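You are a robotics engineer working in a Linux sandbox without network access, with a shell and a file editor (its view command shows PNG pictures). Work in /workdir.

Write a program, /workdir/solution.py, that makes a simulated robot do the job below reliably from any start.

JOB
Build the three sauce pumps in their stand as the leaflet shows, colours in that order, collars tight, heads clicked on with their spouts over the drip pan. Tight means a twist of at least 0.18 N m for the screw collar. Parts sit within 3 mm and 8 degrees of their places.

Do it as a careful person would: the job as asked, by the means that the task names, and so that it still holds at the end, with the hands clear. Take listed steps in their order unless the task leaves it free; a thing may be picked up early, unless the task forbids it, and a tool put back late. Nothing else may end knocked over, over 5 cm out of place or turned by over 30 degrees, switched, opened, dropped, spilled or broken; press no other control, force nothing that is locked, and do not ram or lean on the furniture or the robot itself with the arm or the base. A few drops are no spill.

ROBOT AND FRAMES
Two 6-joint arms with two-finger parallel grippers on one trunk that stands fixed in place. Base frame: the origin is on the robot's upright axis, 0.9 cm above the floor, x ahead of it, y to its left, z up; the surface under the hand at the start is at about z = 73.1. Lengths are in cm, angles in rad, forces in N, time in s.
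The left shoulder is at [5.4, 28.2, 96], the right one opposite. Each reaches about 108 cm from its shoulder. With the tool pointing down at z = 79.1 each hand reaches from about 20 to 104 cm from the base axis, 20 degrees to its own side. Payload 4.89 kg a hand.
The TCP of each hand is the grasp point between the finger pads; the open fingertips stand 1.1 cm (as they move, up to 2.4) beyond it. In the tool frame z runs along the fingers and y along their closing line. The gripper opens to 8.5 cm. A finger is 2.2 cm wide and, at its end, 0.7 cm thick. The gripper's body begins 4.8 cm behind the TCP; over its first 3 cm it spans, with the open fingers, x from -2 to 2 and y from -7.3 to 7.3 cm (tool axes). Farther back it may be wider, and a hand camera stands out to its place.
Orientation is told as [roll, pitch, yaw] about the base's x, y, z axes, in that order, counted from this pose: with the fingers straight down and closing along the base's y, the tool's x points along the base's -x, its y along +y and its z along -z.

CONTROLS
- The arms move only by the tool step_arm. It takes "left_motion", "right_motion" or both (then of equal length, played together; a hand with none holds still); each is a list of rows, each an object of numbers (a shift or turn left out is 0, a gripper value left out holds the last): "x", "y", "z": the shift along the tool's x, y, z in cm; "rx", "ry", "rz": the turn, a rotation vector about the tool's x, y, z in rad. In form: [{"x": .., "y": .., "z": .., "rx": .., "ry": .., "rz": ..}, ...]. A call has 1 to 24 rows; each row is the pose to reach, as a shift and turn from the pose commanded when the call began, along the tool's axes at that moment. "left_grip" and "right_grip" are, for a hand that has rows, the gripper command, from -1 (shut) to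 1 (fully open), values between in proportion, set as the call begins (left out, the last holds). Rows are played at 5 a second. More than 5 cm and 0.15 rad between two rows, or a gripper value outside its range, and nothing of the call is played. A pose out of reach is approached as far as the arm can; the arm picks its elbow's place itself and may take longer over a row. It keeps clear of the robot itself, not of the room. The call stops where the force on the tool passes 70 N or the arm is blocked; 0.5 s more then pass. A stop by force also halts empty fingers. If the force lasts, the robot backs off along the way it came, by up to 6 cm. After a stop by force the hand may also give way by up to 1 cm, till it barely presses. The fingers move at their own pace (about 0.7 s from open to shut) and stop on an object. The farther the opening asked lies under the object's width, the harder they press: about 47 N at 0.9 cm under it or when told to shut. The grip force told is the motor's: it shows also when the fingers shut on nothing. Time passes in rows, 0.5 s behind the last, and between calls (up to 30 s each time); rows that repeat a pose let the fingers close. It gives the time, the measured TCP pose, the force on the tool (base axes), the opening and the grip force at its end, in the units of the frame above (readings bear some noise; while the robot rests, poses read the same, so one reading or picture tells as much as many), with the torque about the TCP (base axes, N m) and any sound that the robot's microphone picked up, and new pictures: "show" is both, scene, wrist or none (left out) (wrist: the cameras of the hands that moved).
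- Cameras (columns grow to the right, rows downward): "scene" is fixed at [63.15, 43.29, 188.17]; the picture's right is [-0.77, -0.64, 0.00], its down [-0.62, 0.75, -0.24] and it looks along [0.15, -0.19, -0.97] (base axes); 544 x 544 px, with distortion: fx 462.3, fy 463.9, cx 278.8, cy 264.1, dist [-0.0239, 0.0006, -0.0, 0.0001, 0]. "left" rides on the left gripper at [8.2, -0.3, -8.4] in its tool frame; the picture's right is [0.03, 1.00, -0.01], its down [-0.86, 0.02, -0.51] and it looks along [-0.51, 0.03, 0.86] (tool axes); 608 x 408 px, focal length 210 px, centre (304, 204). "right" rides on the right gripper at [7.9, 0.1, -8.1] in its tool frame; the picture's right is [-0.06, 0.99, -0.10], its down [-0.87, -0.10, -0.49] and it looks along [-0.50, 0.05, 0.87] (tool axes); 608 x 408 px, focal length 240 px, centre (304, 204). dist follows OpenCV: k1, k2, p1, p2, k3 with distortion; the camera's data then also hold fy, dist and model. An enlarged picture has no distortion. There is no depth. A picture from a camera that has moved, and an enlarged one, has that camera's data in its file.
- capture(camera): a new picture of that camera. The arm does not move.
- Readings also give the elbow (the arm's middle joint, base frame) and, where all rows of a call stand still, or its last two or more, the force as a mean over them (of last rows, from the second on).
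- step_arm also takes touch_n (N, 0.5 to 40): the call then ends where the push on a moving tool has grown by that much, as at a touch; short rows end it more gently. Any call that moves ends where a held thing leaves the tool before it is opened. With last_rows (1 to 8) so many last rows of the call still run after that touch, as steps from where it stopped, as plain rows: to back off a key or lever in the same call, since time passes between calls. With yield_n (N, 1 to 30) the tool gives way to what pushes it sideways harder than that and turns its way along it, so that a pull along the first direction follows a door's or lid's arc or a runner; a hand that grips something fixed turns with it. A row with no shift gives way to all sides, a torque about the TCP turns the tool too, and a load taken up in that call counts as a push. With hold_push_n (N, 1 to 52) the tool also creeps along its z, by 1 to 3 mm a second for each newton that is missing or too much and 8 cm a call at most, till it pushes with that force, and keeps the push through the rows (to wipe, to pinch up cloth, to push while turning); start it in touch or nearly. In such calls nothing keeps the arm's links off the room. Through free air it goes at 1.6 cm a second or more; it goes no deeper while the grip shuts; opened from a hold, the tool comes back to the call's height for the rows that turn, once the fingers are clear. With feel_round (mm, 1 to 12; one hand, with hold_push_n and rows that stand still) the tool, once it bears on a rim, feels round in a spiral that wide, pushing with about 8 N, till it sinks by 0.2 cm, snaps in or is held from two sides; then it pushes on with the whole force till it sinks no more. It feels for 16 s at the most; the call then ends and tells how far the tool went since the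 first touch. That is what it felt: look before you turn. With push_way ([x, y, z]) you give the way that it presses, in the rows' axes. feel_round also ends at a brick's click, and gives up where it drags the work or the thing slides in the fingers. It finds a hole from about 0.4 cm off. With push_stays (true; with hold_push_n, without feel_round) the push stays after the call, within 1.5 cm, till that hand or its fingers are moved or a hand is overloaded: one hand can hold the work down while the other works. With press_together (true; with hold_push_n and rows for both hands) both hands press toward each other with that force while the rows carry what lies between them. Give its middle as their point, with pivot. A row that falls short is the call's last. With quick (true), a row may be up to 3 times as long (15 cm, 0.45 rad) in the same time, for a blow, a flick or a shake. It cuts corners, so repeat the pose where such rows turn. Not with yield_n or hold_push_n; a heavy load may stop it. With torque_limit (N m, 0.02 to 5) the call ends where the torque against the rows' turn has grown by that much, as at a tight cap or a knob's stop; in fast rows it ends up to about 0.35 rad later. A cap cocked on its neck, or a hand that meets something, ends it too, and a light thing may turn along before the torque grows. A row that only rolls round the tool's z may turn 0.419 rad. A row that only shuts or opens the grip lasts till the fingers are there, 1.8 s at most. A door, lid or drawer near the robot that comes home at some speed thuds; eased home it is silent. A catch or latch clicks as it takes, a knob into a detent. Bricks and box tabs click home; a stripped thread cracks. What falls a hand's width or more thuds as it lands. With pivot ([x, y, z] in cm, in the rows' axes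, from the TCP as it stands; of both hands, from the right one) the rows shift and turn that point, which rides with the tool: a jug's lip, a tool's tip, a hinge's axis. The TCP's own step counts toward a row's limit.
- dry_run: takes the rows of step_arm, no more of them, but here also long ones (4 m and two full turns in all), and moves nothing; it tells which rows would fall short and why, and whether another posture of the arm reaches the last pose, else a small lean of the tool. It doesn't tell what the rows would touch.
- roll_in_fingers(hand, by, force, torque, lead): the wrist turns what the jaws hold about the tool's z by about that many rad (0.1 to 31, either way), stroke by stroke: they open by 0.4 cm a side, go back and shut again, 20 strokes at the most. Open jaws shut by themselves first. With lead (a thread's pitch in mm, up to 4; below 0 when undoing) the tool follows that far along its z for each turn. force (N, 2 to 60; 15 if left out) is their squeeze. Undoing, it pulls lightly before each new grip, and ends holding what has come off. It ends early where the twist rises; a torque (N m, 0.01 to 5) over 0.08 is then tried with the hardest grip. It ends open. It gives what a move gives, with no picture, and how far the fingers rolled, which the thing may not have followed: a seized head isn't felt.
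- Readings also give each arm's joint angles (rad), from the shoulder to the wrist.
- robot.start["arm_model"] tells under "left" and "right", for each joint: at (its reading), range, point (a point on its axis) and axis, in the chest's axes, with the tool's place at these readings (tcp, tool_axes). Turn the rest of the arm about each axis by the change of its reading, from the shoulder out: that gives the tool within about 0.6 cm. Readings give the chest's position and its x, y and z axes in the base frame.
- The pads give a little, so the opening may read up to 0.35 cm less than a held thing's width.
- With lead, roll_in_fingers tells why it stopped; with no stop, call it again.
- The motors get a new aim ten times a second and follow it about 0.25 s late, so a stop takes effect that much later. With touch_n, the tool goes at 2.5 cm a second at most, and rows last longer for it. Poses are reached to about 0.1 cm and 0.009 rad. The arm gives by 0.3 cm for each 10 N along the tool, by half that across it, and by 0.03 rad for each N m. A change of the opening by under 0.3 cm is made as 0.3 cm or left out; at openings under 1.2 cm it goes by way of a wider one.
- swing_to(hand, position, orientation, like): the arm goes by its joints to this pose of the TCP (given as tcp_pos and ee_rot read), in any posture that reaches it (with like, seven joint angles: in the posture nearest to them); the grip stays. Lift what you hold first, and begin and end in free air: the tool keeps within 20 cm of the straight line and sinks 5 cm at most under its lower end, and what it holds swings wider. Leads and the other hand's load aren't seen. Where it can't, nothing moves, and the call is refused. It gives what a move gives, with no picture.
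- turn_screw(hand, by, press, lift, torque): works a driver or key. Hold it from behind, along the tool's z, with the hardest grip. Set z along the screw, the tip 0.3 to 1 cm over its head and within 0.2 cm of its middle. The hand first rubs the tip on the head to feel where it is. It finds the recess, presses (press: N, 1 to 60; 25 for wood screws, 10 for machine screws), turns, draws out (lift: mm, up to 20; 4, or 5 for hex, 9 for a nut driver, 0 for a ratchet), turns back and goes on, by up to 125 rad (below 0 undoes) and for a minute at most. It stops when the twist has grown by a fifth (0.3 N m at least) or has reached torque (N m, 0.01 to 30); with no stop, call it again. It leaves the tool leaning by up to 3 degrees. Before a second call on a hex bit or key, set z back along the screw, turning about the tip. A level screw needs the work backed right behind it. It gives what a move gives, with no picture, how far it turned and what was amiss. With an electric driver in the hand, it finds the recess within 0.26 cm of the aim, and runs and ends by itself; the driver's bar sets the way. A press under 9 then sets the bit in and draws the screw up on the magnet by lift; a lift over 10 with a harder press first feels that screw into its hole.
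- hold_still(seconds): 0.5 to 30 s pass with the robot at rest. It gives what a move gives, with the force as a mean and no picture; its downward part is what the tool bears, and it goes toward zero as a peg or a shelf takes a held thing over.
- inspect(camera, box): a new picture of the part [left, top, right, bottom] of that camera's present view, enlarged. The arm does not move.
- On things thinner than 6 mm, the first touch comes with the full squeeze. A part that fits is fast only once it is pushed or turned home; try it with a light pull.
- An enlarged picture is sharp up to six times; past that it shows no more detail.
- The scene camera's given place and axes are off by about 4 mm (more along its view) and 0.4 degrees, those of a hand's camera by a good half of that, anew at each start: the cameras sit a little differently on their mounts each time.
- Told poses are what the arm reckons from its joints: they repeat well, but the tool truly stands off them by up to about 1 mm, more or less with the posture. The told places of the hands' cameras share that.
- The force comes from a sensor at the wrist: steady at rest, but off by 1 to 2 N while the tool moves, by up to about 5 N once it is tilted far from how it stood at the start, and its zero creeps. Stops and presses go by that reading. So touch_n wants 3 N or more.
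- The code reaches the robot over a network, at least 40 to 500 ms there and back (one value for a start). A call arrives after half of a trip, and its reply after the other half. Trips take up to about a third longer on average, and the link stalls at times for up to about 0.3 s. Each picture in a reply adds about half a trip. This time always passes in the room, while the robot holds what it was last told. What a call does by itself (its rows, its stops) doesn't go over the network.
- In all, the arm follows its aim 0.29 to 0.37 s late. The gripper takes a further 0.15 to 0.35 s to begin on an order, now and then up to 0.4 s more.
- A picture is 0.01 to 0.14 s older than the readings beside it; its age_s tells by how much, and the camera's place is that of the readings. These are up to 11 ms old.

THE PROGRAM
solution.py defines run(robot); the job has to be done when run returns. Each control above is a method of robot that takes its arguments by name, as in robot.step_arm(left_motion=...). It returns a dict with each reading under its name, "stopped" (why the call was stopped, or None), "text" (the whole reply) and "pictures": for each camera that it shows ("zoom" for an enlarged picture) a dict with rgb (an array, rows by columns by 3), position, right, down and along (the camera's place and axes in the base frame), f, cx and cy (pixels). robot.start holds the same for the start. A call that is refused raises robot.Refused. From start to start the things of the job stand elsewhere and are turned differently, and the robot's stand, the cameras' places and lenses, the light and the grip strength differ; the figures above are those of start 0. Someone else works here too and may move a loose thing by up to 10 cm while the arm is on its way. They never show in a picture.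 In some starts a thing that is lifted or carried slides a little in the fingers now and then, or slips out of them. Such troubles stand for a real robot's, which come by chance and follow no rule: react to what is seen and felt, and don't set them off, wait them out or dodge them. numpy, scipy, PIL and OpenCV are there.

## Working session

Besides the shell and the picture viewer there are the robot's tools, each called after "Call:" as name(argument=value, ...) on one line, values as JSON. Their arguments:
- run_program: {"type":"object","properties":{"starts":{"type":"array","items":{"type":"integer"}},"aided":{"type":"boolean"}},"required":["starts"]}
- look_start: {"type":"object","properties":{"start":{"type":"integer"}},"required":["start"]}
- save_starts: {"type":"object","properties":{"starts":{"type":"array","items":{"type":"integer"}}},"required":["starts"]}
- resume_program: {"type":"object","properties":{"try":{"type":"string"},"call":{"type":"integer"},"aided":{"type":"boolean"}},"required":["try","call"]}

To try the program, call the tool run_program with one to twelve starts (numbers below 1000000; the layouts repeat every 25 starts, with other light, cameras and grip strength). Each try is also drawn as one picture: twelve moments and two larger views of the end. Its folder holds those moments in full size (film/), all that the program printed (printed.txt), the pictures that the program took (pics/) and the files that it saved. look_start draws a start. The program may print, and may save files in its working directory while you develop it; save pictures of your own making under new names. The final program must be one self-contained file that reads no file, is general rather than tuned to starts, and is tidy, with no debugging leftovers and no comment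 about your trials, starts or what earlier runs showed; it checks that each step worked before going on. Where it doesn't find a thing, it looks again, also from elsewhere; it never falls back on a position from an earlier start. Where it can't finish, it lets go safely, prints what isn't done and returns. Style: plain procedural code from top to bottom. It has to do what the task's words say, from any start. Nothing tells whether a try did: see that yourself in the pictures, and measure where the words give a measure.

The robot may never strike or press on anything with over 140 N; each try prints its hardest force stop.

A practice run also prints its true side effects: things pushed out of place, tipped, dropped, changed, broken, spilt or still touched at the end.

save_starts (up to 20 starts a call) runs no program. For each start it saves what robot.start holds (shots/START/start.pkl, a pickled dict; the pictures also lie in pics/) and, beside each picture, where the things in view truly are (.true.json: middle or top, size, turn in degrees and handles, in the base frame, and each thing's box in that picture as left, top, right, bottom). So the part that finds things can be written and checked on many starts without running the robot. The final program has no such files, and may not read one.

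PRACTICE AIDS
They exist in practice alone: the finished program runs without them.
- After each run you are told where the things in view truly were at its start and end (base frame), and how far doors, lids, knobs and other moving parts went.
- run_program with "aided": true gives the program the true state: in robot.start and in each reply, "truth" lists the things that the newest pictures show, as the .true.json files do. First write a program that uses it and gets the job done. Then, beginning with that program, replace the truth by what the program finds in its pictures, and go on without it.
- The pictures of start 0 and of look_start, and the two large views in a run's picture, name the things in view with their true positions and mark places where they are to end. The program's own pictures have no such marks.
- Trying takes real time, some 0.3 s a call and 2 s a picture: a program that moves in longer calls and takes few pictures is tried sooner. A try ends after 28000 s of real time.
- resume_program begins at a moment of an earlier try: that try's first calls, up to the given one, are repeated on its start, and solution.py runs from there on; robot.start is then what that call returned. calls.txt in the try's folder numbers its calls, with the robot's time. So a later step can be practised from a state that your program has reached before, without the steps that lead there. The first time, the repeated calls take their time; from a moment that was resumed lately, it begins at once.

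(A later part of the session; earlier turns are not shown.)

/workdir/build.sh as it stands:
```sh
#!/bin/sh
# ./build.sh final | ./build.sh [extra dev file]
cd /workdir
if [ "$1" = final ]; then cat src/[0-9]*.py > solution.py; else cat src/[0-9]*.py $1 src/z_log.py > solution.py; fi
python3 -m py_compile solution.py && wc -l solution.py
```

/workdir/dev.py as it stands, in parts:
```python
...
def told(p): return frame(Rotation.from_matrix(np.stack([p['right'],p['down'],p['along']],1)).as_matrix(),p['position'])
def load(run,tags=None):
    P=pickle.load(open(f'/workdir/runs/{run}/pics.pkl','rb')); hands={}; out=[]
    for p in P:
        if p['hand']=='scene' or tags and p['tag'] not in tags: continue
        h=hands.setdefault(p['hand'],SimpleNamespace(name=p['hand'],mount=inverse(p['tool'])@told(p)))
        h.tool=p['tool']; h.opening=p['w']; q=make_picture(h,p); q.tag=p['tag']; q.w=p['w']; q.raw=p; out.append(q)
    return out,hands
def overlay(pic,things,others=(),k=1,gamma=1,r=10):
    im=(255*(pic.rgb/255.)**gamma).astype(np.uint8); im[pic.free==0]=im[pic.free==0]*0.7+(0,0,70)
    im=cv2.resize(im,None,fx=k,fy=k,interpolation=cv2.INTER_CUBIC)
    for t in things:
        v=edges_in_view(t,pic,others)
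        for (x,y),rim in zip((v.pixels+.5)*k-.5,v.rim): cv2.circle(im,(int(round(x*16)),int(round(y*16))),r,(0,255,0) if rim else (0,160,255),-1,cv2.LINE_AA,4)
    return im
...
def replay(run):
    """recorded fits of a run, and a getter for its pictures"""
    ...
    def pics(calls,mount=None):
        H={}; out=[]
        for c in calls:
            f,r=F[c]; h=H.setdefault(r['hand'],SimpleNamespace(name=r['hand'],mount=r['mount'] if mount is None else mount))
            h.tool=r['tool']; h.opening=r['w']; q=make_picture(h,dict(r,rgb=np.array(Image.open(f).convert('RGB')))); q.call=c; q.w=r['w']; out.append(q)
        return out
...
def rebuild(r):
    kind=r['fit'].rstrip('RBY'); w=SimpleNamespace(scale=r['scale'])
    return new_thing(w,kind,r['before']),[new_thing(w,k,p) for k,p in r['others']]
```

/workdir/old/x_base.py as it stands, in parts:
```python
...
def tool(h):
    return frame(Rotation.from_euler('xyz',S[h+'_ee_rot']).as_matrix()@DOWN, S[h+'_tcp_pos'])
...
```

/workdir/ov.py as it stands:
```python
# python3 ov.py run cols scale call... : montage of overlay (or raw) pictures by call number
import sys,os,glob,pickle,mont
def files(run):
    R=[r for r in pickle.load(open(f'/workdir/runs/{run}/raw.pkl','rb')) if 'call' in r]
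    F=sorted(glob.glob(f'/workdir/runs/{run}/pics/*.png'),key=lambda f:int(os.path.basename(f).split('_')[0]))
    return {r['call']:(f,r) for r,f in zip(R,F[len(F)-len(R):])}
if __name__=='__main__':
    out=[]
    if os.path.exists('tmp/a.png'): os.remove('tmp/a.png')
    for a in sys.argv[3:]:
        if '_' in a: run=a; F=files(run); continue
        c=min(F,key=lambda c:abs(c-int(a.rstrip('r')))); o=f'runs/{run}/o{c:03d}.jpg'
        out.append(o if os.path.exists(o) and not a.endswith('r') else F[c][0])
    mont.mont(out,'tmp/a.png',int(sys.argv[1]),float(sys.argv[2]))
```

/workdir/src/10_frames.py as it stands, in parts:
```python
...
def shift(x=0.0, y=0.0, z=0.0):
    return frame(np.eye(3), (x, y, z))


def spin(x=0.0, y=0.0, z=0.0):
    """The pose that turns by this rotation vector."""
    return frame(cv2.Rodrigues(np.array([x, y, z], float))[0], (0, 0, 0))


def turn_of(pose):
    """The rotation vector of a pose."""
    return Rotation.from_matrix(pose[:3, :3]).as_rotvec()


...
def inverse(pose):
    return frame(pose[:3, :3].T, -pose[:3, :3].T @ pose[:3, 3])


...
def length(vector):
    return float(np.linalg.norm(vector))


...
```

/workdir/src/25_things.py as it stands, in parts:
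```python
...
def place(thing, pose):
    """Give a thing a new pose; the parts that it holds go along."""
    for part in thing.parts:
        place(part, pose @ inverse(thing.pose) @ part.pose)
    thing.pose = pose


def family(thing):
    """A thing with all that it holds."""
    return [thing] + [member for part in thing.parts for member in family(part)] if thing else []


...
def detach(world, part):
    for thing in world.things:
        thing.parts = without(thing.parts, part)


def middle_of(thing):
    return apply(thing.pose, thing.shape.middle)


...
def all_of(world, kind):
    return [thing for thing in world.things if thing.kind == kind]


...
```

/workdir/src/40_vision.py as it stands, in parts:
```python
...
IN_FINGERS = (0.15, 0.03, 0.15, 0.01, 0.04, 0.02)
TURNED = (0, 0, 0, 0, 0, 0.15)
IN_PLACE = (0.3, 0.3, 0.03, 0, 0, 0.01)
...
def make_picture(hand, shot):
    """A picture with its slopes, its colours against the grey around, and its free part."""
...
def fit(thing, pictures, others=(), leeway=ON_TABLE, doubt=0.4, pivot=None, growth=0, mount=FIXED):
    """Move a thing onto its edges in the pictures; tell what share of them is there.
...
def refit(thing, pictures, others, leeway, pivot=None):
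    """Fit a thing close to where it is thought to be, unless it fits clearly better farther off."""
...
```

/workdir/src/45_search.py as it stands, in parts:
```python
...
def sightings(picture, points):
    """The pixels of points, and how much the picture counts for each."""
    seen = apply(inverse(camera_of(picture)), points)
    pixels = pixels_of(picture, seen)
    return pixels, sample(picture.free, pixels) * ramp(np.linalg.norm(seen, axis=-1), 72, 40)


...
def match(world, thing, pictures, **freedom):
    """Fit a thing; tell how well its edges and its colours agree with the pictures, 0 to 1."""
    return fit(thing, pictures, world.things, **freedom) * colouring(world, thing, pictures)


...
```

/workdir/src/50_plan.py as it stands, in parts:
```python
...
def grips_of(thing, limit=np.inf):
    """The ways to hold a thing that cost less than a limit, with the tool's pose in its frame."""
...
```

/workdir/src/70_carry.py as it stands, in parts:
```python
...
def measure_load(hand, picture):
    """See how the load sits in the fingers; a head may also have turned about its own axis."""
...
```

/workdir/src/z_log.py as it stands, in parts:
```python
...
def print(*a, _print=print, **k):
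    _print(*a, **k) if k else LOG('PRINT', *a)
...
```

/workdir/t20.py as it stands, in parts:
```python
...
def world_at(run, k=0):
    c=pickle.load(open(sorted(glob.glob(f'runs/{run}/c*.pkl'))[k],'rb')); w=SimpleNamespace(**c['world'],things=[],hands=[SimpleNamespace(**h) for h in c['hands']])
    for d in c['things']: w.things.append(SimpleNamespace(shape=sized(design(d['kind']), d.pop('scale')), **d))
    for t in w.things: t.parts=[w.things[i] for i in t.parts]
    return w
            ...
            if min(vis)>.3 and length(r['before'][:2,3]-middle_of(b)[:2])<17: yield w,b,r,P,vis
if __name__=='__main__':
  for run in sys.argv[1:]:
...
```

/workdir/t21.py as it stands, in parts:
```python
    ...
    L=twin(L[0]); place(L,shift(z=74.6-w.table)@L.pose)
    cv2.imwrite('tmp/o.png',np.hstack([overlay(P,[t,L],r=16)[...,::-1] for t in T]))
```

```bash
cd /workdir
python3 - <<'E'
import glob,json,numpy as np
fs=sorted(glob.glob('runs/042_start517/pics/*.json'))
out=[]
for f in fs:
    n=int(f.split('/')[-1].split('_')[0]); d=json.load(open(f))
    if 430<=n<=700: out.append('%d:%s'%(n,','.join('%.0f'%v for v in d['position'])))
print(' '.join(out))
E
sed -n '/^def still_there/,/^def /p;/^def find_again/,$p;/^def locate/,/^def /p;/^def glimpses/,/^def /p' src/60_look.py; sed -n '/^def tumbled/,/^def /p' src/*.py
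```

```text
430:86,39,103 432:93,56,108 436:104,37,108 439:86,33,103 441:93,16,108 444:104,43,103 446:80,28,111 448:80,1,111 451:93,23,115 455:78,67,108 457:74,85,108 460:90,78,110 462:63,74,110 464:73,89,108 467:84,67,103 470:74,-12,108 472:79,5,107 476:91,-17,108 478:64,-10,110 480:72,5,107 483:84,-16,103 486:86,68,103 488:93,84,108 491:104,57,103 495:86,-16,103 497:93,0,107 500:104,-27,103 503:79,-23,107 505:85,-46,108 508:96,-28,107 510:61,-34,110 512:78,-34,107 515:76,-52,102 518:83,-34,103 520:98,-23,107 523:98,-45,107 526:87,31,98 532:79,22,107 540:80,42,99 547:86,9,109 556:73,14,115 558:80,36,115 560:63,22,103 562:78,33,108 565:78,11,108 567:76,27,98 569:79,13,98 572:93,27,98 576:70,28,108 578:79,43,110 581:87,21,103 583:72,50,108 585:90,50,110 588:85,71,103 590:62,48,110 592:77,56,108 595:76,32,103 597:64,22,103 600:88,26,110 603:79,11,108 605:61,22,110 607:77,28,108 610:76,4,103 612:68,35,99 614:87,35,99 617:78,45,99 619:86,40,103 621:93,57,108 624:104,37,108 627:79,32,98 629:82,45,98 632:92,28,98 635:86,33,103 637:93,15,108 640:104,43,103 643:78,67,108 645:74,85,108 648:90,78,110 650:63,74,110 652:73,89,108 656:84,67,103 659:74,-12,108 661:79,5,107 664:91,-17,108 666:64,-10,110 668:72,5,108 671:84,-16,102 674:86,67,103 676:93,84,108 679:104,57,103 683:86,-16,103 685:93,0,107 688:104,-27,103 691:79,-23,108 693:85,-46,108 696:96,-28,108 698:61,-34,110 700:78,-34,108
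def still_there(world, thing, pictures, enough=0.4):
    """Bring the known pose of a thing up to date; tell whether it is seen there, glare aside."""
    for picture in pictures:
        picture.free *= cv2.dilate(np.float32(picture.rgb.min(axis=2) < 240), np.ones((13, 13)))
    before = thing.pose
    level = np.abs(before[2, :3]).max() > 0.9999
    share = refit(thing, pictures, world.things, ON_TABLE if level else LOOSE)
    if share * max(colouring(world, thing, pictures), 0.72) > enough:
        if level:
            keep_level(thing, before)
        return True
    place(thing, before)
    return False


def rate_poses(world, thing, poses, pictures):
def glimpses(world, thing, guesses, pictures, area):
    """The (share, pose) of each place in an area where a thing may lie, the likeliest first."""
    trial, rest = twin(thing), among(world, without(world.things, *family(thing)))
    scene = among(world, rest.things + family(trial))
    poses = guesses + nooks(world, thing) + candidates(rest, thing.kind, pictures, area, 20)
    rated, distinct = rate_poses(scene, trial, poses, pictures), []
    if thing.kind in STEPS and all(share < 0.76 for share, _ in rated):
        poses = tumbled(rest, thing, pictures, area, guesses + [pose for _, pose in rated])
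        rated += rate_poses(scene, trial, poses, pictures)
    for share, pose in sorted(rated, key=lambda pair: -pair[0]):
        if all(length(apply(pose - other, thing.shape.middle)) > 4 for _, other in distinct):
            distinct.append((share, pose))
    return distinct


def locate(world, thing, guesses, pictures, area, enough=0.4):
def locate(world, thing, guesses, pictures, area, enough=0.4):
    """Find a thing in an area, however it lies, and confirm that by a closer look."""
    for _, pose in glimpses(world, thing, guesses, pictures, area)[:3]:
        trial = twin(thing)
        place(trial, pose)
        closer = looks(among(world, without(world.things, thing) + family(trial)),
                       middle_of(trial), thing.shape.size + 2, 3, distance=24, slants=(0.4, 0.7))
        for share, better in glimpses(world, thing, [pose], closer, around(middle_of(trial), 4)):
            if share > enough:
                place(thing, better)
                if thing.kind == "plate":
                    turn_name_up(world, thing, closer)
                settle(world, thing)
                return True
    return False


def find_again(world, thing, guesses=()):
def find_again(world, thing, guesses=()):
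    """Search for a thing that may have moved: where it was, along its way, and then all over."""
    guesses = [thing.pose, *guesses]
    spots = [apply(pose, thing.shape.middle)[:2] for pose in guesses]
    for spot in spots + sorted(all_over(), key=lambda spot: length(spot - spots[0])):
        pictures = looks(among(world, without(world.things, thing)),
                         np.append(spot, world.table + 3), 18, 3, distance=32)
        for holder in world.things:
            if (holder.pump is None and any(part is thing for part in holder.parts)
                    and not still_there(world, holder, pictures)):
                return find_again(world, holder)
        detach(world, thing)
        if locate(world, thing, guesses, pictures, around(spot, 22)):
            return None
    raise RuntimeError(f"a {thing.kind} is lost")
def tumbled(world, thing, pictures, area, seeds):
    """The poses, at any height and slant, at which a thing fits the pictures best.

    Random poses, some of them near the seeds, are scored, and the best are varied by less and less.
    """
    shape, random, sketches = thing.shape, np.random.default_rng(0), {}
    centre, probes = shape.skin.mean(axis=0), random.choice(shape.skin, 24, replace=False)
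    radii = np.sqrt(shape.skin.var(axis=0).sum() - shape.skin.var(axis=0))
    grains, hints = zip(*(strangeness(world, picture, thing.tint) for picture in pictures))

    def rate(poses):
        points = probes @ poses[:, :3, :3].transpose(0, 2, 1) + poses[:, None, :3, 3]
        scores = -ramp(points[..., 2].min(axis=1), world.table - 0.2, world.table - 2)
        scores -= ramp(in_leaflet(world, points).mean(axis=1), 0.2, 1)
        for picture, grain, hint in zip(pictures, grains, hints):
            found, shown = edge_scores(shape, poses, picture, grain, sketches)
            inside = sample(hint, sightings(picture, points)[0]).mean(axis=1)
            scores += (found / (shown + 0.3) + 0.6 * inside) / len(pictures)
        return scores

    spots = random.uniform((*area[::2], 0), (*area[1::2], 16), (999, 999, 3)) + world.table * UP
    odds = np.prod([sample(hint, sightings(picture, spots)[0]) + 0.02
                    for picture, hint in zip(pictures, hints)], axis=0, dtype=float).ravel()
    odds *= ~in_leaflet(world, spots).ravel() + 0.001
    spots = random.choice(spots.reshape(-1, 3), 120000, p=odds / odds.sum())
    axes = Rotation.random(len(spots), random).as_matrix()
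    if seeds:
        near = random.choice(seeds, 30000)
        slants = random.normal(0, 0.35, (len(near), 3)) * random.random((len(near), 1))
        spots[:len(near)] = near[:, :3] @ (*centre, 1) + random.normal(0, 2, (len(near), 3))
        axes[:len(near)] = Rotation.from_rotvec(slants).as_matrix() @ near[:, :3, :3]
    for spread in (0.8, 0.6, 0.4, 0.3, 0.2, 0.12, 0):
        poses = np.tile(np.eye(4), (len(spots), 1, 1))
        poses[:, :3, :3], poses[:, :3, 3] = axes, spots - axes @ centre
        order = np.argsort(-np.concatenate([rate(some) for some in np.array_split(poses, 20)]))
        cells = np.column_stack([spots / 3, axes[:, :, 2] * 2]).round()[order]
        best = order[np.sort(np.unique(cells, axis=0, return_index=True)[1])]
        best = best[:20 + round(800 * spread)]
        kept = np.repeat(best, 60)
        noise = random.normal(0, spread, (2, len(kept), 3))
        noise[:, ::60] = 0
        spots = spots[kept] + noise[0]
        axes = axes[kept] @ Rotation.from_rotvec(noise[1] * 0.8 / radii).as_matrix()
    return list(poses[best])


def colours_inside(thing, picture, others):
```

```bash
cd /workdir && cat > lsp.py <<'E'
import glob,json,sys
run,a,b=sys.argv[1],int(sys.argv[2]),int(sys.argv[3]); out=[]
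for f in glob.glob(f'runs/{run}/pics/*.json'):
    n=int(f.split('/')[-1].split('_')[0]); d=json.load(open(f))
    if a<=n<=b: out.append((n,'%d:%s'%(n,','.join('%.0f'%v for v in d['position']))))
print(' '.join(s for _,s in sorted(out)))
E
cat > shp.py <<'E'
import glob,sys,cv2,numpy as np
run=sys.argv[1]; ims=[]
for n in sys.argv[2:]:
    i=cv2.resize(cv2.imread(glob.glob(f'runs/{run}/pics/{int(n):03d}_*.png')[0]),(456,306),interpolation=cv2.INTER_AREA); cv2.putText(i,n,(4,16),0,.6,(0,255,0),2); ims.append(i)
while len(ims)%3: ims.append(0*ims[0])
cv2.imwrite('tmp/shp.png',np.vstack([np.hstack(ims[k:k+3]) for k in range(0,len(ims),3)]))
E
python3 lsp.py 042_start517 335 432
```

```text
335:80,30,107 340:80,30,107 345:79,30,107 355:64,39,108 357:83,28,108 360:88,45,108 362:72,39,110 364:88,32,108 368:88,45,108 370:74,38,111 372:79,16,111 375:88,46,111 378:81,32,98 382:98,32,98 384:89,46,98 386:77,36,108 388:81,19,108 391:94,41,108 393:72,50,108 395:90,50,110 399:85,71,103 401:62,48,110 403:72,61,108 406:77,43,108 408:64,22,103 410:88,26,110 413:79,11,108 416:61,22,110 418:77,28,108 421:77,4,103 423:68,35,99 425:87,35,99 428:78,45,99 430:86,39,103 432:93,56,108
```

```bash
cd /workdir && python3 lsp.py 042_start517 300 336; python3 shp.py 042_start517 $(python3 lsp.py 042_start517 300 334 | tr ' ' '\n' | cut -d: -f1 | tail -3) 335 340 345 355 357 360 423 425 428
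```

```text
305:83,60,95 313:75,18,98 321:71,22,111 323:88,38,111 327:77,31,98 333:79,30,107 335:80,30,107
```

View /workdir/tmp/shp.png

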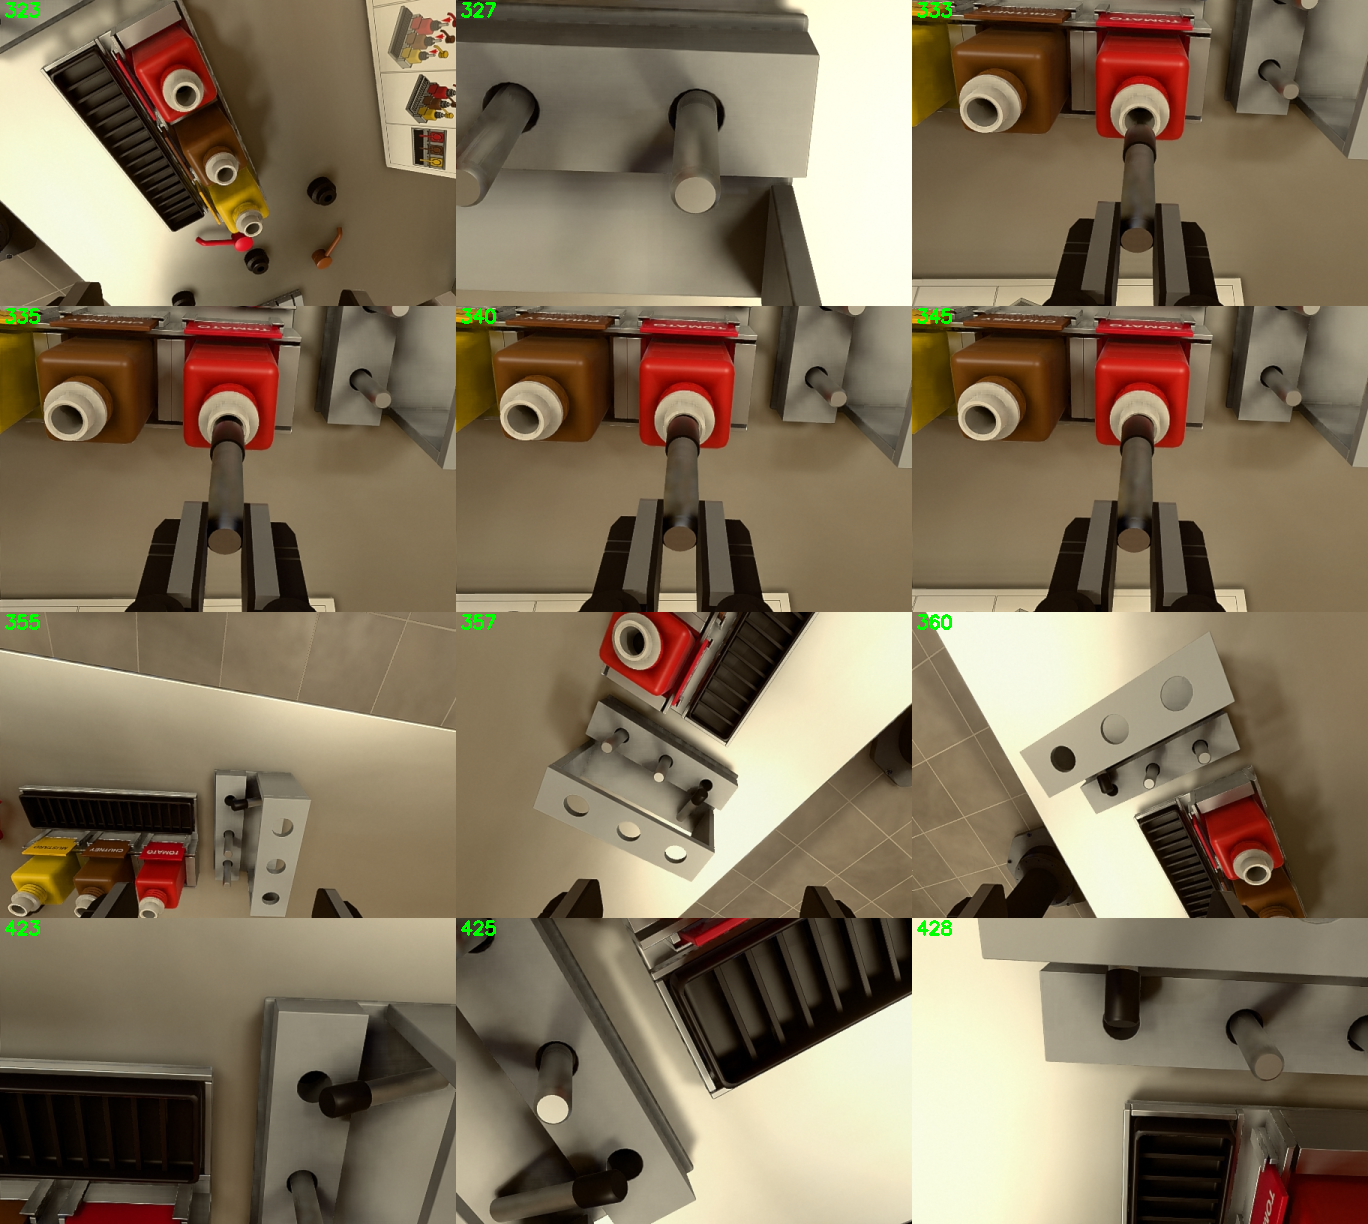

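```bash
cd /workdir && python3 - <<'E'
import glob,re,numpy as np,json
for n in (333,335,340,345):
    d=json.load(open(f'runs/042_start517/pics/{n}_zoom.json')); print(n,d['position'],d['along'])
for kind in ('plunger','barrel','collar','head','bottle','plate'):
  rows=[]
  for f in sorted(glob.glob('runs/02[2-9]*/log.txt')+glob.glob('runs/03*/log.txt')):
    for l in open(f):
        m=re.match(r'(\d+)@\d+\s+held %s\w? ([\d.]+) d \[(.*?)\] ([\d.]+)deg'%kind,l)
        if m: rows.append((f[5:-8],int(m[1]),float(m[2]),*map(float,m[3].split()),float(m[4])))
  a=np.array([r[2:] for r in rows]); print(kind,len(a),'share',np.percentile(a[:,0],[1,10,50]).round(2),'deg',np.percentile(a[:,4],[50,80,90,97]).round(1))
  if kind=='plunger':
    for r in sorted(rows,key=lambda r:-r[-1])[:14]: print('  ',r)
E
sed -n '/^def fit(/,$p' src/40_vision.py; grep -n "^IN_FINGERS\|^IN_PLACE\|^TURNED\|^LOOSE\|^SEATED\|^FIXED\|^FREE\|^ON_TABLE" -A1 src/*.py | cut -c1-140
```

```text
333 [79.48, 29.89, 107.06] [0.4136, 0.0269, -0.91]
335 [79.89, 29.82, 107.45] [0.3694, 0.0254, -0.9289]
340 [79.64, 29.81, 107.1] [0.381, 0.0245, -0.9242]
345 [79.47, 29.99, 107.03] [0.3939, 0.0133, -0.919]
plunger 113 share [0.61 0.71 0.78] deg [0.4 0.6 0.7 0.9]
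   ('025_start155', 374, 0.6, 0.12, 0.02, 0.02, 2.0)
   ('025_start155', 381, 0.9, 0.04, 0.0, 0.29, 1.8)
   ('026_start184', 637, 0.82, -0.08, 0.0, 0.04, 1.0)
   ('023_start159', 373, 0.83, -0.07, -0.01, 0.05, 0.9)
   ('025_start155', 379, 0.7, -0.11, -0.01, 0.47, 0.9)
   ('022_start125', 332, 0.8, -0.05, 0.07, 0.22, 0.8)
   ('022_start132', 367, 0.77, -0.06, -0.03, 0.01, 0.8)
   ('022_start133', 360, 0.75, 0.02, 0.0, 0.08, 0.8)
   ('023_start150', 319, 0.81, -0.07, 0.03, -0.0, 0.8)
   ('022_start125', 348, 0.83, -0.08, 0.01, 0.01, 0.7)
   ('022_start133', 393, 0.8, -0.04, 0.0, 0.01, 0.7)
   ('022_start134', 375, 0.79, -0.06, -0.01, 0.03, 0.7)
   ('023_start157', 372, 0.76, -0.08, 0.01, 0.02, 0.7)
   ('025_start176', 272, 0.83, -0.03, 0.02, 0.01, 0.7)
barrel 154 share [0.66 0.7  0.78] deg [0.5 0.8 1.1 1.8]
collar 128 share [0.53 0.65 0.75] deg [0.3 0.5 0.8 1.1]
head 693 share [0.12 0.32 0.68] deg [1.1 5.6 6.1 6.8]
bottle 126 share [0.66 0.7  0.77] deg [0.6 0.8 0.9 1. ]
plate 126 share [0.76 0.8  0.85] deg [0.8 1.  1.2 1.4]
def fit(thing, pictures, others=(), leeway=ON_TABLE, doubt=0.4, pivot=None, growth=0, mount=FIXED):
    """Move a thing onto its edges in the pictures; tell what share of them is there.

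    doubt is how far off it may be. Its size may change by growth, and the camera's place on
    the hand by mount. The thing moves in the axes of pivot, or else in the base's.
    """
    stiffness = 1 / (np.array([*leeway, growth, *mount]) + 1e-6) ** 2
    moved = np.zeros(13)
    for spread in [*np.geomspace(doubt, 0.02, 6), 0.015]:
        axes = shift(*middle_of(thing)) if pivot is None else pivot
        rows = []
        for picture in pictures:
            view = edges_in_view(thing, picture, others)
            if len(view.points) > 3:
                swell = (view.across * (view.points - thing.pose[:3, 3])).sum(axis=1)
                rows.append((np.column_stack([levers(view, axes), swell,
                                              -levers(view, picture.tool)]),
                             *edges_nearby(picture, view, 3 * spread, thing.tint),
                             view.weights, view.grain))
        if not rows:
            return 0.0
        effects, offsets, strengths, weights, grain = map(np.concatenate, zip(*rows))
        blur = np.hypot(spread, 0.8 * grain)
        step = np.zeros(13)
        for _ in range(6):
            misses = (offsets - (effects @ step)[:, None]) / blur[:, None]
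            shares = strengths * np.exp(-0.5 * misses ** 2)
            shares /= shares.sum(axis=1, keepdims=True) + 0.15
            pulls = shares * (weights / (2 * blur) ** 2)[:, None]
            step = np.linalg.solve((effects.T * pulls.sum(axis=1)) @ effects + np.diag(stiffness),
                                   effects.T @ (pulls * offsets).sum(axis=1) - stiffness * moved)
        moved += step
        place(thing, axes @ shift(*step[:3]) @ spin(*step[3:6]) @ inverse(axes) @ thing.pose)
        thing.shape = sized(thing.shape, thing.shape.scale * (1 + step[6]))
        hand = pictures[0].hand
        hand.mount = shift(*step[7:10]) @ spin(*step[10:]) @ hand.mount
    misses = (offsets - (effects @ step)[:, None]) / np.hypot(0.05, grain)[:, None]
    return share_of((strengths * np.exp(-0.5 * misses ** 2)).max(axis=1), weights, effects[:, :3])


def refit(thing, pictures, others, leeway, pivot=None):
    """Fit a thing close to where it is thought to be, unless it fits clearly better farther off."""
    start, best, best_pose = thing.pose, -1.0, None
    for doubt in (0.12, 0.35, 0.9):
        place(thing, start)
        share = fit(thing, pictures, others, np.multiply(leeway, max(1, doubt / 0.3)), doubt, pivot)
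        if share > best + 0.04:
            best, best_pose = share, thing.pose
    place(thing, best_pose)
    return best
src/40_vision.py:8:FIXED = (0, 0, 0, 0, 0, 0)
src/40_vision.py:9:ON_TABLE = (1.0, 1.0, 0.02, 0.002, 0.002, 0.3)
src/40_vision.py:10:LOOSE = (1.0, 1.0, 0.1, 0.03, 0.03, 0.3)
src/40_vision.py-11-UPRIGHT = (1.0, 1.0, 0.5, 0, 0, 0.2)
src/40_vision.py:12:IN_FINGERS = (0.15, 0.03, 0.15, 0.01, 0.04, 0.02)
src/40_vision.py:13:TURNED = (0, 0, 0, 0, 0, 0.15)
src/40_vision.py:14:IN_PLACE = (0.3, 0.3, 0.03, 0, 0, 0.01)
src/40_vision.py:15:SEATED = (0.15, 0.15, 0.3, 0.003, 0.003, 0.1)
src/40_vision.py:16:FREE = (0.5, 0.5, 0.5, 0.05, 0.05, 0.1)
src/40_vision.py-17-ON_BRACKET = (0.02, 0.02, 0.02, 0.006, 0.006, 0.006)
```

```bash
cd /workdir && ./build.sh
```

```text
2313 solution.py
```

Call:
run_program(starts=[517], aided=true)

```text
start 517: the program ran to its end; ended at 1676 s after 528 calls; force stops 0; side effects: none; picture: runs/043_start517/film.png
truly, at the start (base frame, cm): pump stand middle [89.7, 26.4, 77.3], turned -179.0 degrees; pump bottle middle [75.3, 65.9, 80.2], turned -128.0 degrees; pump barrel middle [105.8, 40.8, 75.8], turned 24.0 degrees; pump plunger middle [90.3, 51.2, 78.9], turned 176.0 degrees; name plate middle [87.6, -22.5, 77.4], turned -99.0 degrees; pump bottle middle [76.9, 46.4, 80.2], turned 53.0 degrees; pump barrel middle [70.6, 37.3, 75.8], turned -31.0 degrees; pump plunger middle [91.0, 45.9, 78.9], turned -171.0 degrees; name plate middle [84.2, -21.9, 77.4], turned -99.0 degrees; pump bottle middle [81.4, 57.8, 80.2], turned -3.0 degrees; pump barrel middle [109.3, 50.9, 75.8], turned 90.0 degrees; pump plunger middle [91.8, 40.6, 78.9], turned 2.0 degrees; name plate middle [80.9, -21.4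, 77.4], turned -99.0 degrees; drip pan middle [68.3, 14.8, 75.8], turned -98.0 degrees; screw collar middle [99.4, 2.8, 76.3], turned 138.0 degrees; pump head middle [82.4, 3.3, 76.1], turned -124.0 degrees
truly, at the end (base frame, cm): pump stand middle [84.0, 22.0, 77.3], turned -90.0 degrees; pump bottle middle [87.5, 29.7, 81.0], turned 179.0 degrees; name plate middle [83.9, 29.7, 79.4], turned -90.0 degrees; pump bottle middle [87.5, 21.9, 81.0], turned -1.0 degrees; pump barrel middle [87.5, 29.7, 82.4], turned 21.0 degrees; pump plunger middle [87.5, 22.0, 88.0], turned -177.0 degrees; name plate middle [83.9, 22.0, 79.4], turned -90.0 degrees; pump bottle middle [87.4, 14.2, 81.0], turned -1.0 degrees; pump plunger middle [87.4, 14.2, 88.0], turned -21.0 degrees; name plate middle [83.9, 14.3, 79.4], turned -90.0 degrees; drip pan middle [79.7, 22.0, 76.6], turned -91.0 degrees; screw collar middle [87.4, 14.2, 86.7], turned -22.0 degrees; pump head middle [84.6, 29.7, 91.8], turned -90.0 degrees; screw collar middle [87.5, 21.9, 86.7], turned 66.0 degrees; pump head middle [84.5, 21.9, 91.8], turned -89.0 degrees; screw collar middle [87.5, 29.7, 86.7], turned 64.0 degrees
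```

```bash
cd /workdir && cp old/final_v3.py solution.py; awk '/checkpoint plunger/{f=1} f' runs/043_start517/log.txt | head -48 | cut -c1-250
```

```text
314@938 == checkpoint plunger
314@938 PLAN plunger 2s [66.99 11.28 75.37] t0 y-90 left w1.2 take [66.99 11.28 83.15] t180 y180 leave [87.51 29.7  92.28] t180 y180 
316@945   fit plunger 0.75 d [ 0.08 -0.02  0.  ] 0.2deg [67.07 11.25 75.37] t0 y-90
319@955   grasped w 1.11/1.16
322@962   held plunger 0.78 d [ 0.   -0.01  0.02] 0.5deg [87.56 29.74 90.73] t1 y-90
322@962   fit barrel 0.82 d [0.01 0.03 0.  ] 0.0deg [87.53 29.74 77.09] t0 y-2
323@967   lowered plunger 3.01
324@969   pushed 14  2.29 F11 clicks 0
325@972   pushed 20  0.77 F10 clicks 0
326@974   pushed 20  -0.06 F19 clicks 0
327@977   pushed 20  -0.06 F21 clicks 0
329@982 PLAN plunger 3s [66.99  6.   75.37] t0 y-90 left w1.2 take [66.99  6.   83.15] t180 y180 leave [87.49 21.96 92.28] t180 y180 
331@988   fit plunger 0.78 d [ 0.07 -0.09 -0.  ] 1.9deg [67.06  5.91 75.37] t0 y-92
334@998   grasped w 1.17/1.16
337@1005   held plunger 0.82 d [-0.03  0.    0.01] 0.5deg [87.62 21.96 90.74] t1 y-90
337@1005   fit barrel 0.83 d [0.04 0.05 0.  ] 0.0deg [87.53 22.01 77.09] t0 y89
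338@1010   lowered plunger 3.04
339@1012   pushed 14  2.33 F11 clicks 0
340@1014   pushed 20  0.90 F12 clicks 0
341@1017   pushed 20  -0.08 F18 clicks 0
342@1019   pushed 20  -0.08 F20 clicks 0
344@1025 PLAN plunger 3s [66.99  0.72 75.37] t0 y-90 left w1.2 take [66.99  0.72 83.15] t180 y180 leave [87.4  14.14 92.28] t180 y165 
346@1031   fit plunger 0.80 d [ 0.1  -0.12  0.  ] 1.5deg [67.1   0.6  75.37] t0 y-92
349@1040   grasped w 1.17/1.16
352@1047   held plunger 0.80 d [-0.01 -0.03  0.01] 0.5deg [87.37 14.15 90.83] t1 y-105
352@1047   fit barrel 0.81 d [0.07 0.02 0.  ] 0.0deg [87.47 14.16 77.09] t0 y87
353@1052   lowered plunger 2.91
354@1054   pushed 14  1.44 F7 clicks 0
355@1057   pushed 20  -0.06 F17 clicks 0
356@1059   pushed 20  -0.07 F20 clicks 0
362@1072   seat plunger 0.57 d [ 0.06 -0.05 -0.06] 0.2deg [87.59 29.68 84.44] t0 y-90
362@1072   seat plunger 0.57 d [ 0.03 -0.07 -0.03] 0.1deg [87.56 21.94 84.47] t0 y-90
362@1072   seat plunger 0.60 d [ 0.04 -0.01 -0.03] 0.0deg [87.51 14.15 84.47] t0 y-105
363@1074 == checkpoint collar
363@1074 PLAN collar 1s [85.33 -5.16 74.89] t0 y-0 left w4.0 take [85.11 -4.77 77.6 ] t165 y120 leave [87.14 29.96 87.94] t165 y150 
365@1079   fit collar 0.68 d [-0.08  0.09  0.02] 1.8deg [85.25 -5.07 74.91] t0 y2
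368@1088   grasped w 3.93/4.02
372@1097   held collar 0.66 d [ 0.02 -0.06 -0.48] 2.1deg [87.29 29.72 95.29] t2 y30
372@1097   fit barrel 0.63 d [-0.02 -0.02  0.  ] 0.0deg [87.5  29.72 77.09] t0 y-2
374@1099   held collar 0.69 d [ 0.02 -0.01 -0.04] 0.3deg [87.56 29.76 94.74] t0 y30
374@1099   fit barrel 0.65 d [ 0.02 -0.    0.  ] 0.0deg [87.52 29.72 77.09] t0 y-2
376@1109   lowered collar 0.64
377@1111   pushed 8  0.64 F9 clicks 0
380@1170    ~ {'hand': 'left', 'by': 20, 'force': 25, 'lead': 3.8, 'torque': 0.3} [87.5, 29.75, 87.53] F [0.0, -0.6, -0.3] M [0.1, -0.01, 0.0] w 5.91 fingers rolled: 10.612 | strokes: 6 | stopped: the twist at the wrist rose to the torque asked for
382@1174 PLAN collar 1s [70.22 -6.36 74.89] t0 y2 left w4.0 take [70.23 -6.8  77.6 ] t165 y92 leave [87.74 22.4  87.94] t165 y-118 
384@1179   fit collar 0.79 d [-0.13  0.07  0.01] 0.5deg [70.09 -6.28 74.9 ] t0 y1
387@1188   grasped w 3.93/4.02
391@1198   held collar 0.68 d [ 0.06  0.01 -0.02] 0.5deg [87.99 22.9  94.74] t1 y151
```

```bash
cd /workdir && cat > t24.py <<'E'
from t20 import *
k=[os.path.basename(f) for f in sorted(glob.glob('runs/043_start517/c*.pkl'))].index('c314.pkl') if (os:=__import__('os')) else 0
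raw=pickle.load(open('runs/043_start517/raw.pkl','rb')); TOLD=[r for r in raw if r.get('hand')=='left'][0]['mount']
def setup():
    w=world_at('043_start517',k); return w,w.hands[0]
def pic_of(h,n,opening,run='042_start517'):
    f=glob.glob(f'runs/{run}/pics/{n:03d}_*.json')[0]; d=json.load(open(f)); h.tool=told(d)@inverse(TOLD); h.opening=opening
    return make_picture(h,dict(d,rgb=np.array(Image.open(f[:-4]+'png').convert('RGB'))))
if __name__=='__main__':
    w,h=setup(); p=all_of(w,'plunger')[0]; detach(w,p); ims=[]
    B=max(all_of(w,'barrel'),key=lambda t:t.pose[1,3])
    for n in (333,335,340,345):
        P=pic_of(h,n,1.15)
        if n==333: h.hold=hold0=inverse(grips_of(p)[9].pose); print(hold0.round(2))
        h.load=p; place(p,h.tool@h.hold); b=p.pose; im0=overlay(P,[p],r=12)
        for doubt in (.12,.35,.9):
            place(p,b); s=fit(p,[P],[p],np.multiply(IN_FINGERS,max(1,doubt/.3)),doubt,h.tool); print('  ',doubt,round(s,2),(inverse(h.tool)@p.pose)[:3,3].round(2),np.degrees(turn_of(inverse(h.tool)@p.pose@inverse(hold0))).round(1))
        place(p,b); measure_load(h,P); sB=refit(B,[P],w.things,IN_PLACE)
        print(n,'tool',h.tool[:3,3].round(2),'tip in tool',h.hold[:3,3].round(2),'barrel',round(sB,2),B.pose[:3,3].round(2))
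        c=sightings(P,middle_of(p)[None,None])[0].ravel().astype(int); sl=np.s_[max(c[1]-130,0):c[1]+110,c[0]-65:c[0]+65,::-1]
        ims+=[im0[sl]]*(n==333)+[overlay(P,[p,B],[p],r=12)[sl]]
    cv2.imwrite('tmp/o.png',cv2.resize(np.hstack(ims),None,fx=2.2,fy=2.2,interpolation=cv2.INTER_CUBIC))
E
python3 t24.py; python3 - <<'E'
import glob
fs=sorted(int(f.split('/')[-1].split('_')[0]) for f in glob.glob('/workdir/runs/042_start517/pics/*.png')); fs=[n for n in fs if n]
c=[l.split()[0] for l in open('/workdir/runs/042_start517/calls.txt') if 'inspect' in l or 'capture' in l]
print(len(fs),len(c),{n:c[fs.index(n)] for n in (327,333,335,340,345,355)})
E
```

```text
[[-1.    0.   -0.    0.  ]
 [ 0.    1.    0.    0.  ]
 [ 0.    0.   -1.    7.78]
 [ 0.    0.    0.    1.  ]]
   0.12 0.44 [ 0.13 -0.01  7.72] [0.1 1.4 0. ]
   0.35 0.43 [ 0.06 -0.01  7.72] [0.  0.9 0. ]
   0.9 0.48 [-0.47  0.04  7.77] [-0.5 -2.8  0.4]
333 tool [87.56 29.86 98.51] tip in tool [-0.47  0.04  7.77] barrel 0.7 [87.56 29.81 77.09]
   0.12 0.42 [-0.42  0.05  7.68] [-0.6 -1.7  0.4]
   0.35 0.42 [-0.43  0.05  7.69] [-0.6 -1.7  0.4]
   0.9 0.43 [-0.45  0.06  7.77] [-0.6 -1.2  0.3]
335 tool [87.56 29.78 98.53] tip in tool [-0.42  0.05  7.68] barrel 0.74 [87.58 29.77 77.09]
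   0.12 0.42 [-0.33  0.05  7.71] [-0.6 -1.1  0.4]
   0.35 0.42 [-0.33  0.05  7.72] [-0.6 -1.1  0.4]
   0.9 0.44 [-0.31  0.05  7.67] [-0.7  0.2  0.4]
340 tool [87.42 29.76 98.27] tip in tool [-0.33  0.05  7.71] barrel 0.72 [87.53 29.78 77.1 ]
   0.12 0.44 [-0.22  0.07  7.7 ] [-0.7 -0.2  0.4]
   0.35 0.44 [-0.22  0.07  7.71] [-0.7 -0.1  0.4]
   0.9 0.45 [-0.21  0.07  7.71] [-0.9 -0.   0.5]
345 tool [87.37 29.81 98.31] tip in tool [-0.22  0.07  7.7 ] barrel 0.71 [87.5  29.77 77.1 ]
277 277 {327: '281', 333: '287', 335: '289', 340: '294', 345: '299', 355: '308'}
```

View /workdir/tmp/o.png

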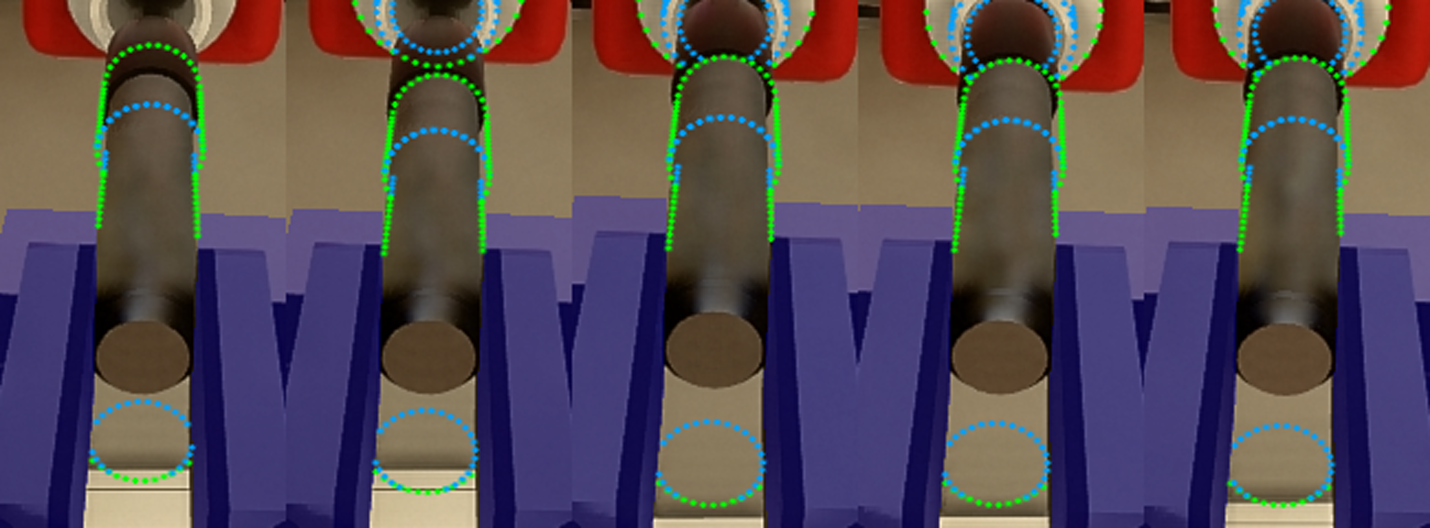

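```bash
cd /workdir
python3 - <<'E'
import glob,re,numpy as np,json
for kind in ('plunger','barrel','collar','bottle','plate','pan','stand','rack'):
  rows=[]
  for f in sorted(glob.glob('runs/02[0-9]*/log.txt')+glob.glob('runs/0[34]*/log.txt')):
    for l in open(f):
        m=re.match(r'(\d+)@\d+\s+held %s\w? ([\d.]+) d \[(.*?)\] ([\d.]+)deg'%kind,l)
        if m: rows.append((f[5:-8].replace('_start','.'),int(m[1]),float(m[2]),*map(float,m[3].split()),float(m[4])))
  a=np.array([r[2:] for r in rows]); print(kind,len(a),'share',np.percentile(a[:,0],[1,10,50]).round(2))
  print('  ',*['%s/%d s%.2f (%.1f %.1f %.1f) %.0f°;'%r for r in rows if np.hypot(r[3],r[5])>.4 or r[2]<.55][:12])
E
```

```text
plunger 145 share [0.59 0.71 0.78]
   025.155/379 s0.70 (-0.1 -0.0 0.5) 1°;
barrel 201 share [0.66 0.7  0.77]
   020.106/388 s0.70 (-0.2 0.1 0.6) 5°; 020.111/405 s0.70 (-0.4 -0.3 0.5) 4°; 022.132/248 s0.74 (0.5 0.0 0.2) 1°; 035.21/609 s0.58 (-0.4 -0.0 0.6) 3°;
collar 162 share [0.52 0.65 0.75]
   020.106/605 s0.52 (-0.0 0.0 -0.1) 0°; 022.125/424 s0.72 (-0.1 0.1 -0.5) 1°; 022.137/381 s0.52 (-0.0 -0.0 -0.1) 1°; 023.162/360 s0.49 (-0.0 -0.1 -0.0) 1°; 043.517/372 s0.66 (0.0 -0.1 -0.5) 2°; 043.517/408 s0.76 (0.1 -0.0 -0.5) 2°;
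bottle 162 share [0.66 0.7  0.77]
   020.110/362 s0.75 (0.1 -0.0 0.6) 0°; 022.125/222 s0.69 (-0.1 0.0 0.7) 1°; 023.160/218 s0.82 (-0.0 -0.0 0.5) 0°; 023.160/234 s0.78 (0.0 -0.0 0.5) 0°; 025.156/178 s0.77 (0.0 -0.0 0.6) 1°; 035.24/291 s0.74 (-0.0 0.0 0.4) 0°;
plate 169 share [0.77 0.81 0.86]
   020.102/308 s0.91 (-0.0 0.0 0.5) 1°; 022.125/116 s0.82 (0.3 -0.0 0.4) 1°; 022.125/131 s0.82 (0.1 0.0 0.5) 1°;
pan 88 share [0.35 0.68 0.8 ]
   020.100/92 s0.68 (1.1 -0.1 0.4) 4°; 020.101/187 s0.85 (0.1 -0.1 0.5) 1°; 020.102/68 s0.82 (-0.1 -0.1 0.9) 1°; 020.109/101 s0.72 (0.1 0.1 0.8) 4°; 020.110/93 s0.67 (0.6 0.1 0.5) 4°; 020.110/264 s0.89 (0.1 0.1 0.5) 1°; 022.125/69 s0.84 (0.1 0.1 0.5) 1°; 022.126/163 s0.84 (0.1 -0.1 0.5) 1°; 022.130/70 s0.72 (1.1 0.0 0.4) 3°; 022.134/77 s0.39 (0.0 0.0 0.1) 0°; 022.135/69 s0.69 (0.4 0.1 0.5) 4°; 022.135/176 s0.84 (-0.0 -0.1 0.4) 2°;
stand 50 share [0.64 0.69 0.74]
   022.125/81 s0.73 (0.0 -0.1 0.7) 1°;
rack 52 share [0.67 0.69 0.71]
  
```

```bash
cd /workdir && nproc && cat > t25.py <<'E'
import os; os.environ['OMP_NUM_THREADS']=os.environ['OPENBLAS_NUM_THREADS']='1'
from dev import *
import multiprocessing as mp
cv2.setNumThreads(1)
def tries(load,start,P,tool):
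    out=[]
    for slid in (0,.6,1.2):
        for turn in (0,-.1,.1) if load.kind=='head' else (0,):
            place(load,shift(z=-slid)@start@spin(z=turn))
            if load.kind=='head': fit(load,[P],leeway=TURNED,doubt=.3,pivot=load.pose)
            out.append((slid,refit(load,[P],family(load),IN_FINGERS,tool),load.pose))
    return out
def job(run):
    try: R,pics,F=replay(run)
    except Exception as e: return []
    res=[]; seen=set()
    for r in R:
        if not r['held'] or r['calls'][0] in seen or r['calls'][0] not in F: continue
        seen.add(r['calls'][0]); t,_=rebuild(r)
        if t.kind in('stand','rack'): continue
        P=pics(r['calls'],r['mount'])[0]
        res.append((run,r['calls'][0],t.kind,{s:tries(t,shift(z=s)@r['before'],P,P.tool) for s in (0,.7,1.0,1.3)}))
    return res
if __name__=='__main__':
    runs=[f.split('/')[1] for f in sorted(glob.glob('runs/02[56]*/raw.pkl')+glob.glob('runs/0[34]*/raw.pkl')) if os.path.getsize(f)>1e5]
    print(len(runs)); t0=time.time()
    with mp.Pool(os.cpu_count()) as p: res=sum(p.map(job,runs[-14:],1),[])
    pickle.dump(res,open('tmp/t25.pkl','wb')); print(len(res),time.time()-t0)
E
timeout 3000 python3 t25.py
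```

```text
2
23
301 88.8522117137909
```

```bash
cd /workdir && sed -i 's/runs\[-14:\]/runs/' t25.py && python3 t25.py && cat > t26.py <<'E'
from dev import *
res=pickle.load(open('tmp/t25.pkl','rb'))
def pick(T,slides,margin,enough):
    best,pose=.32,None
    for slid in slides:
        for s,share,p in T:
            if s==slid and share>best+(margin if slid else .03): best,pose=share,p
        if best>enough: break
    return best,pose
V={'old':((0,),0,1),'all.03':((0,.6,1.2),.03,1),'all.08':((0,.6,1.2),.08,1),'<.7':((0,.6,1.2),.03,.7),'<.62':((0,.6,1.2),.03,.62)}
for kind in('plunger','barrel','collar','head','bottle','plate','pan'):
    Rk=[r for r in res if r[2]==kind and pick(r[3][0],*V['old'])[0]>.5]; line=f'{kind:8}{len(Rk):4} '
    for name,v in V.items():
        bad=[]
        for s in (0,.7,1.0,1.3):
            e=[9 if (p:=pick(r[3][s],*v)[1]) is None else length((p-pick(r[3][0],*V['old'])[1])[:2,3]) for r in Rk]
            bad.append(int((np.array(e)>(.06 if s==0 else .2)).sum()))
        line+=f' {name}{bad}'
    print(line)
E
python3 t26.py
```

```text
23
506 153.21585965156555
plunger   65  old[0, 23, 56, 62] all.03[2, 1, 2, 1] all.08[2, 1, 2, 1] <.7[1, 1, 2, 1] <.62[1, 13, 26, 13]
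barrel    89  old[0, 12, 35, 66] all.03[0, 1, 4, 1] all.08[0, 2, 5, 2] <.7[0, 1, 5, 2] <.62[0, 3, 6, 5]
collar    77  old[0, 1, 43, 65] all.03[0, 0, 0, 0] all.08[0, 0, 0, 0] <.7[0, 0, 0, 0] <.62[0, 0, 0, 0]
head      88  old[0, 9, 21, 31] all.03[0, 2, 2, 3] all.08[0, 3, 4, 3] <.7[0, 3, 2, 3] <.62[0, 4, 3, 4]
bottle    73  old[0, 0, 10, 68] all.03[0, 0, 0, 0] all.08[0, 0, 0, 1] <.7[0, 0, 0, 1] <.62[0, 0, 0, 1]
plate     76  old[0, 1, 4, 36] all.03[0, 1, 0, 1] all.08[0, 1, 0, 1] <.7[0, 1, 0, 1] <.62[0, 1, 0, 1]
pan       38  old[0, 14, 18, 24] all.03[5, 4, 7, 7] all.08[0, 8, 9, 14] <.7[4, 8, 10, 13] <.62[0, 10, 15, 17]
```

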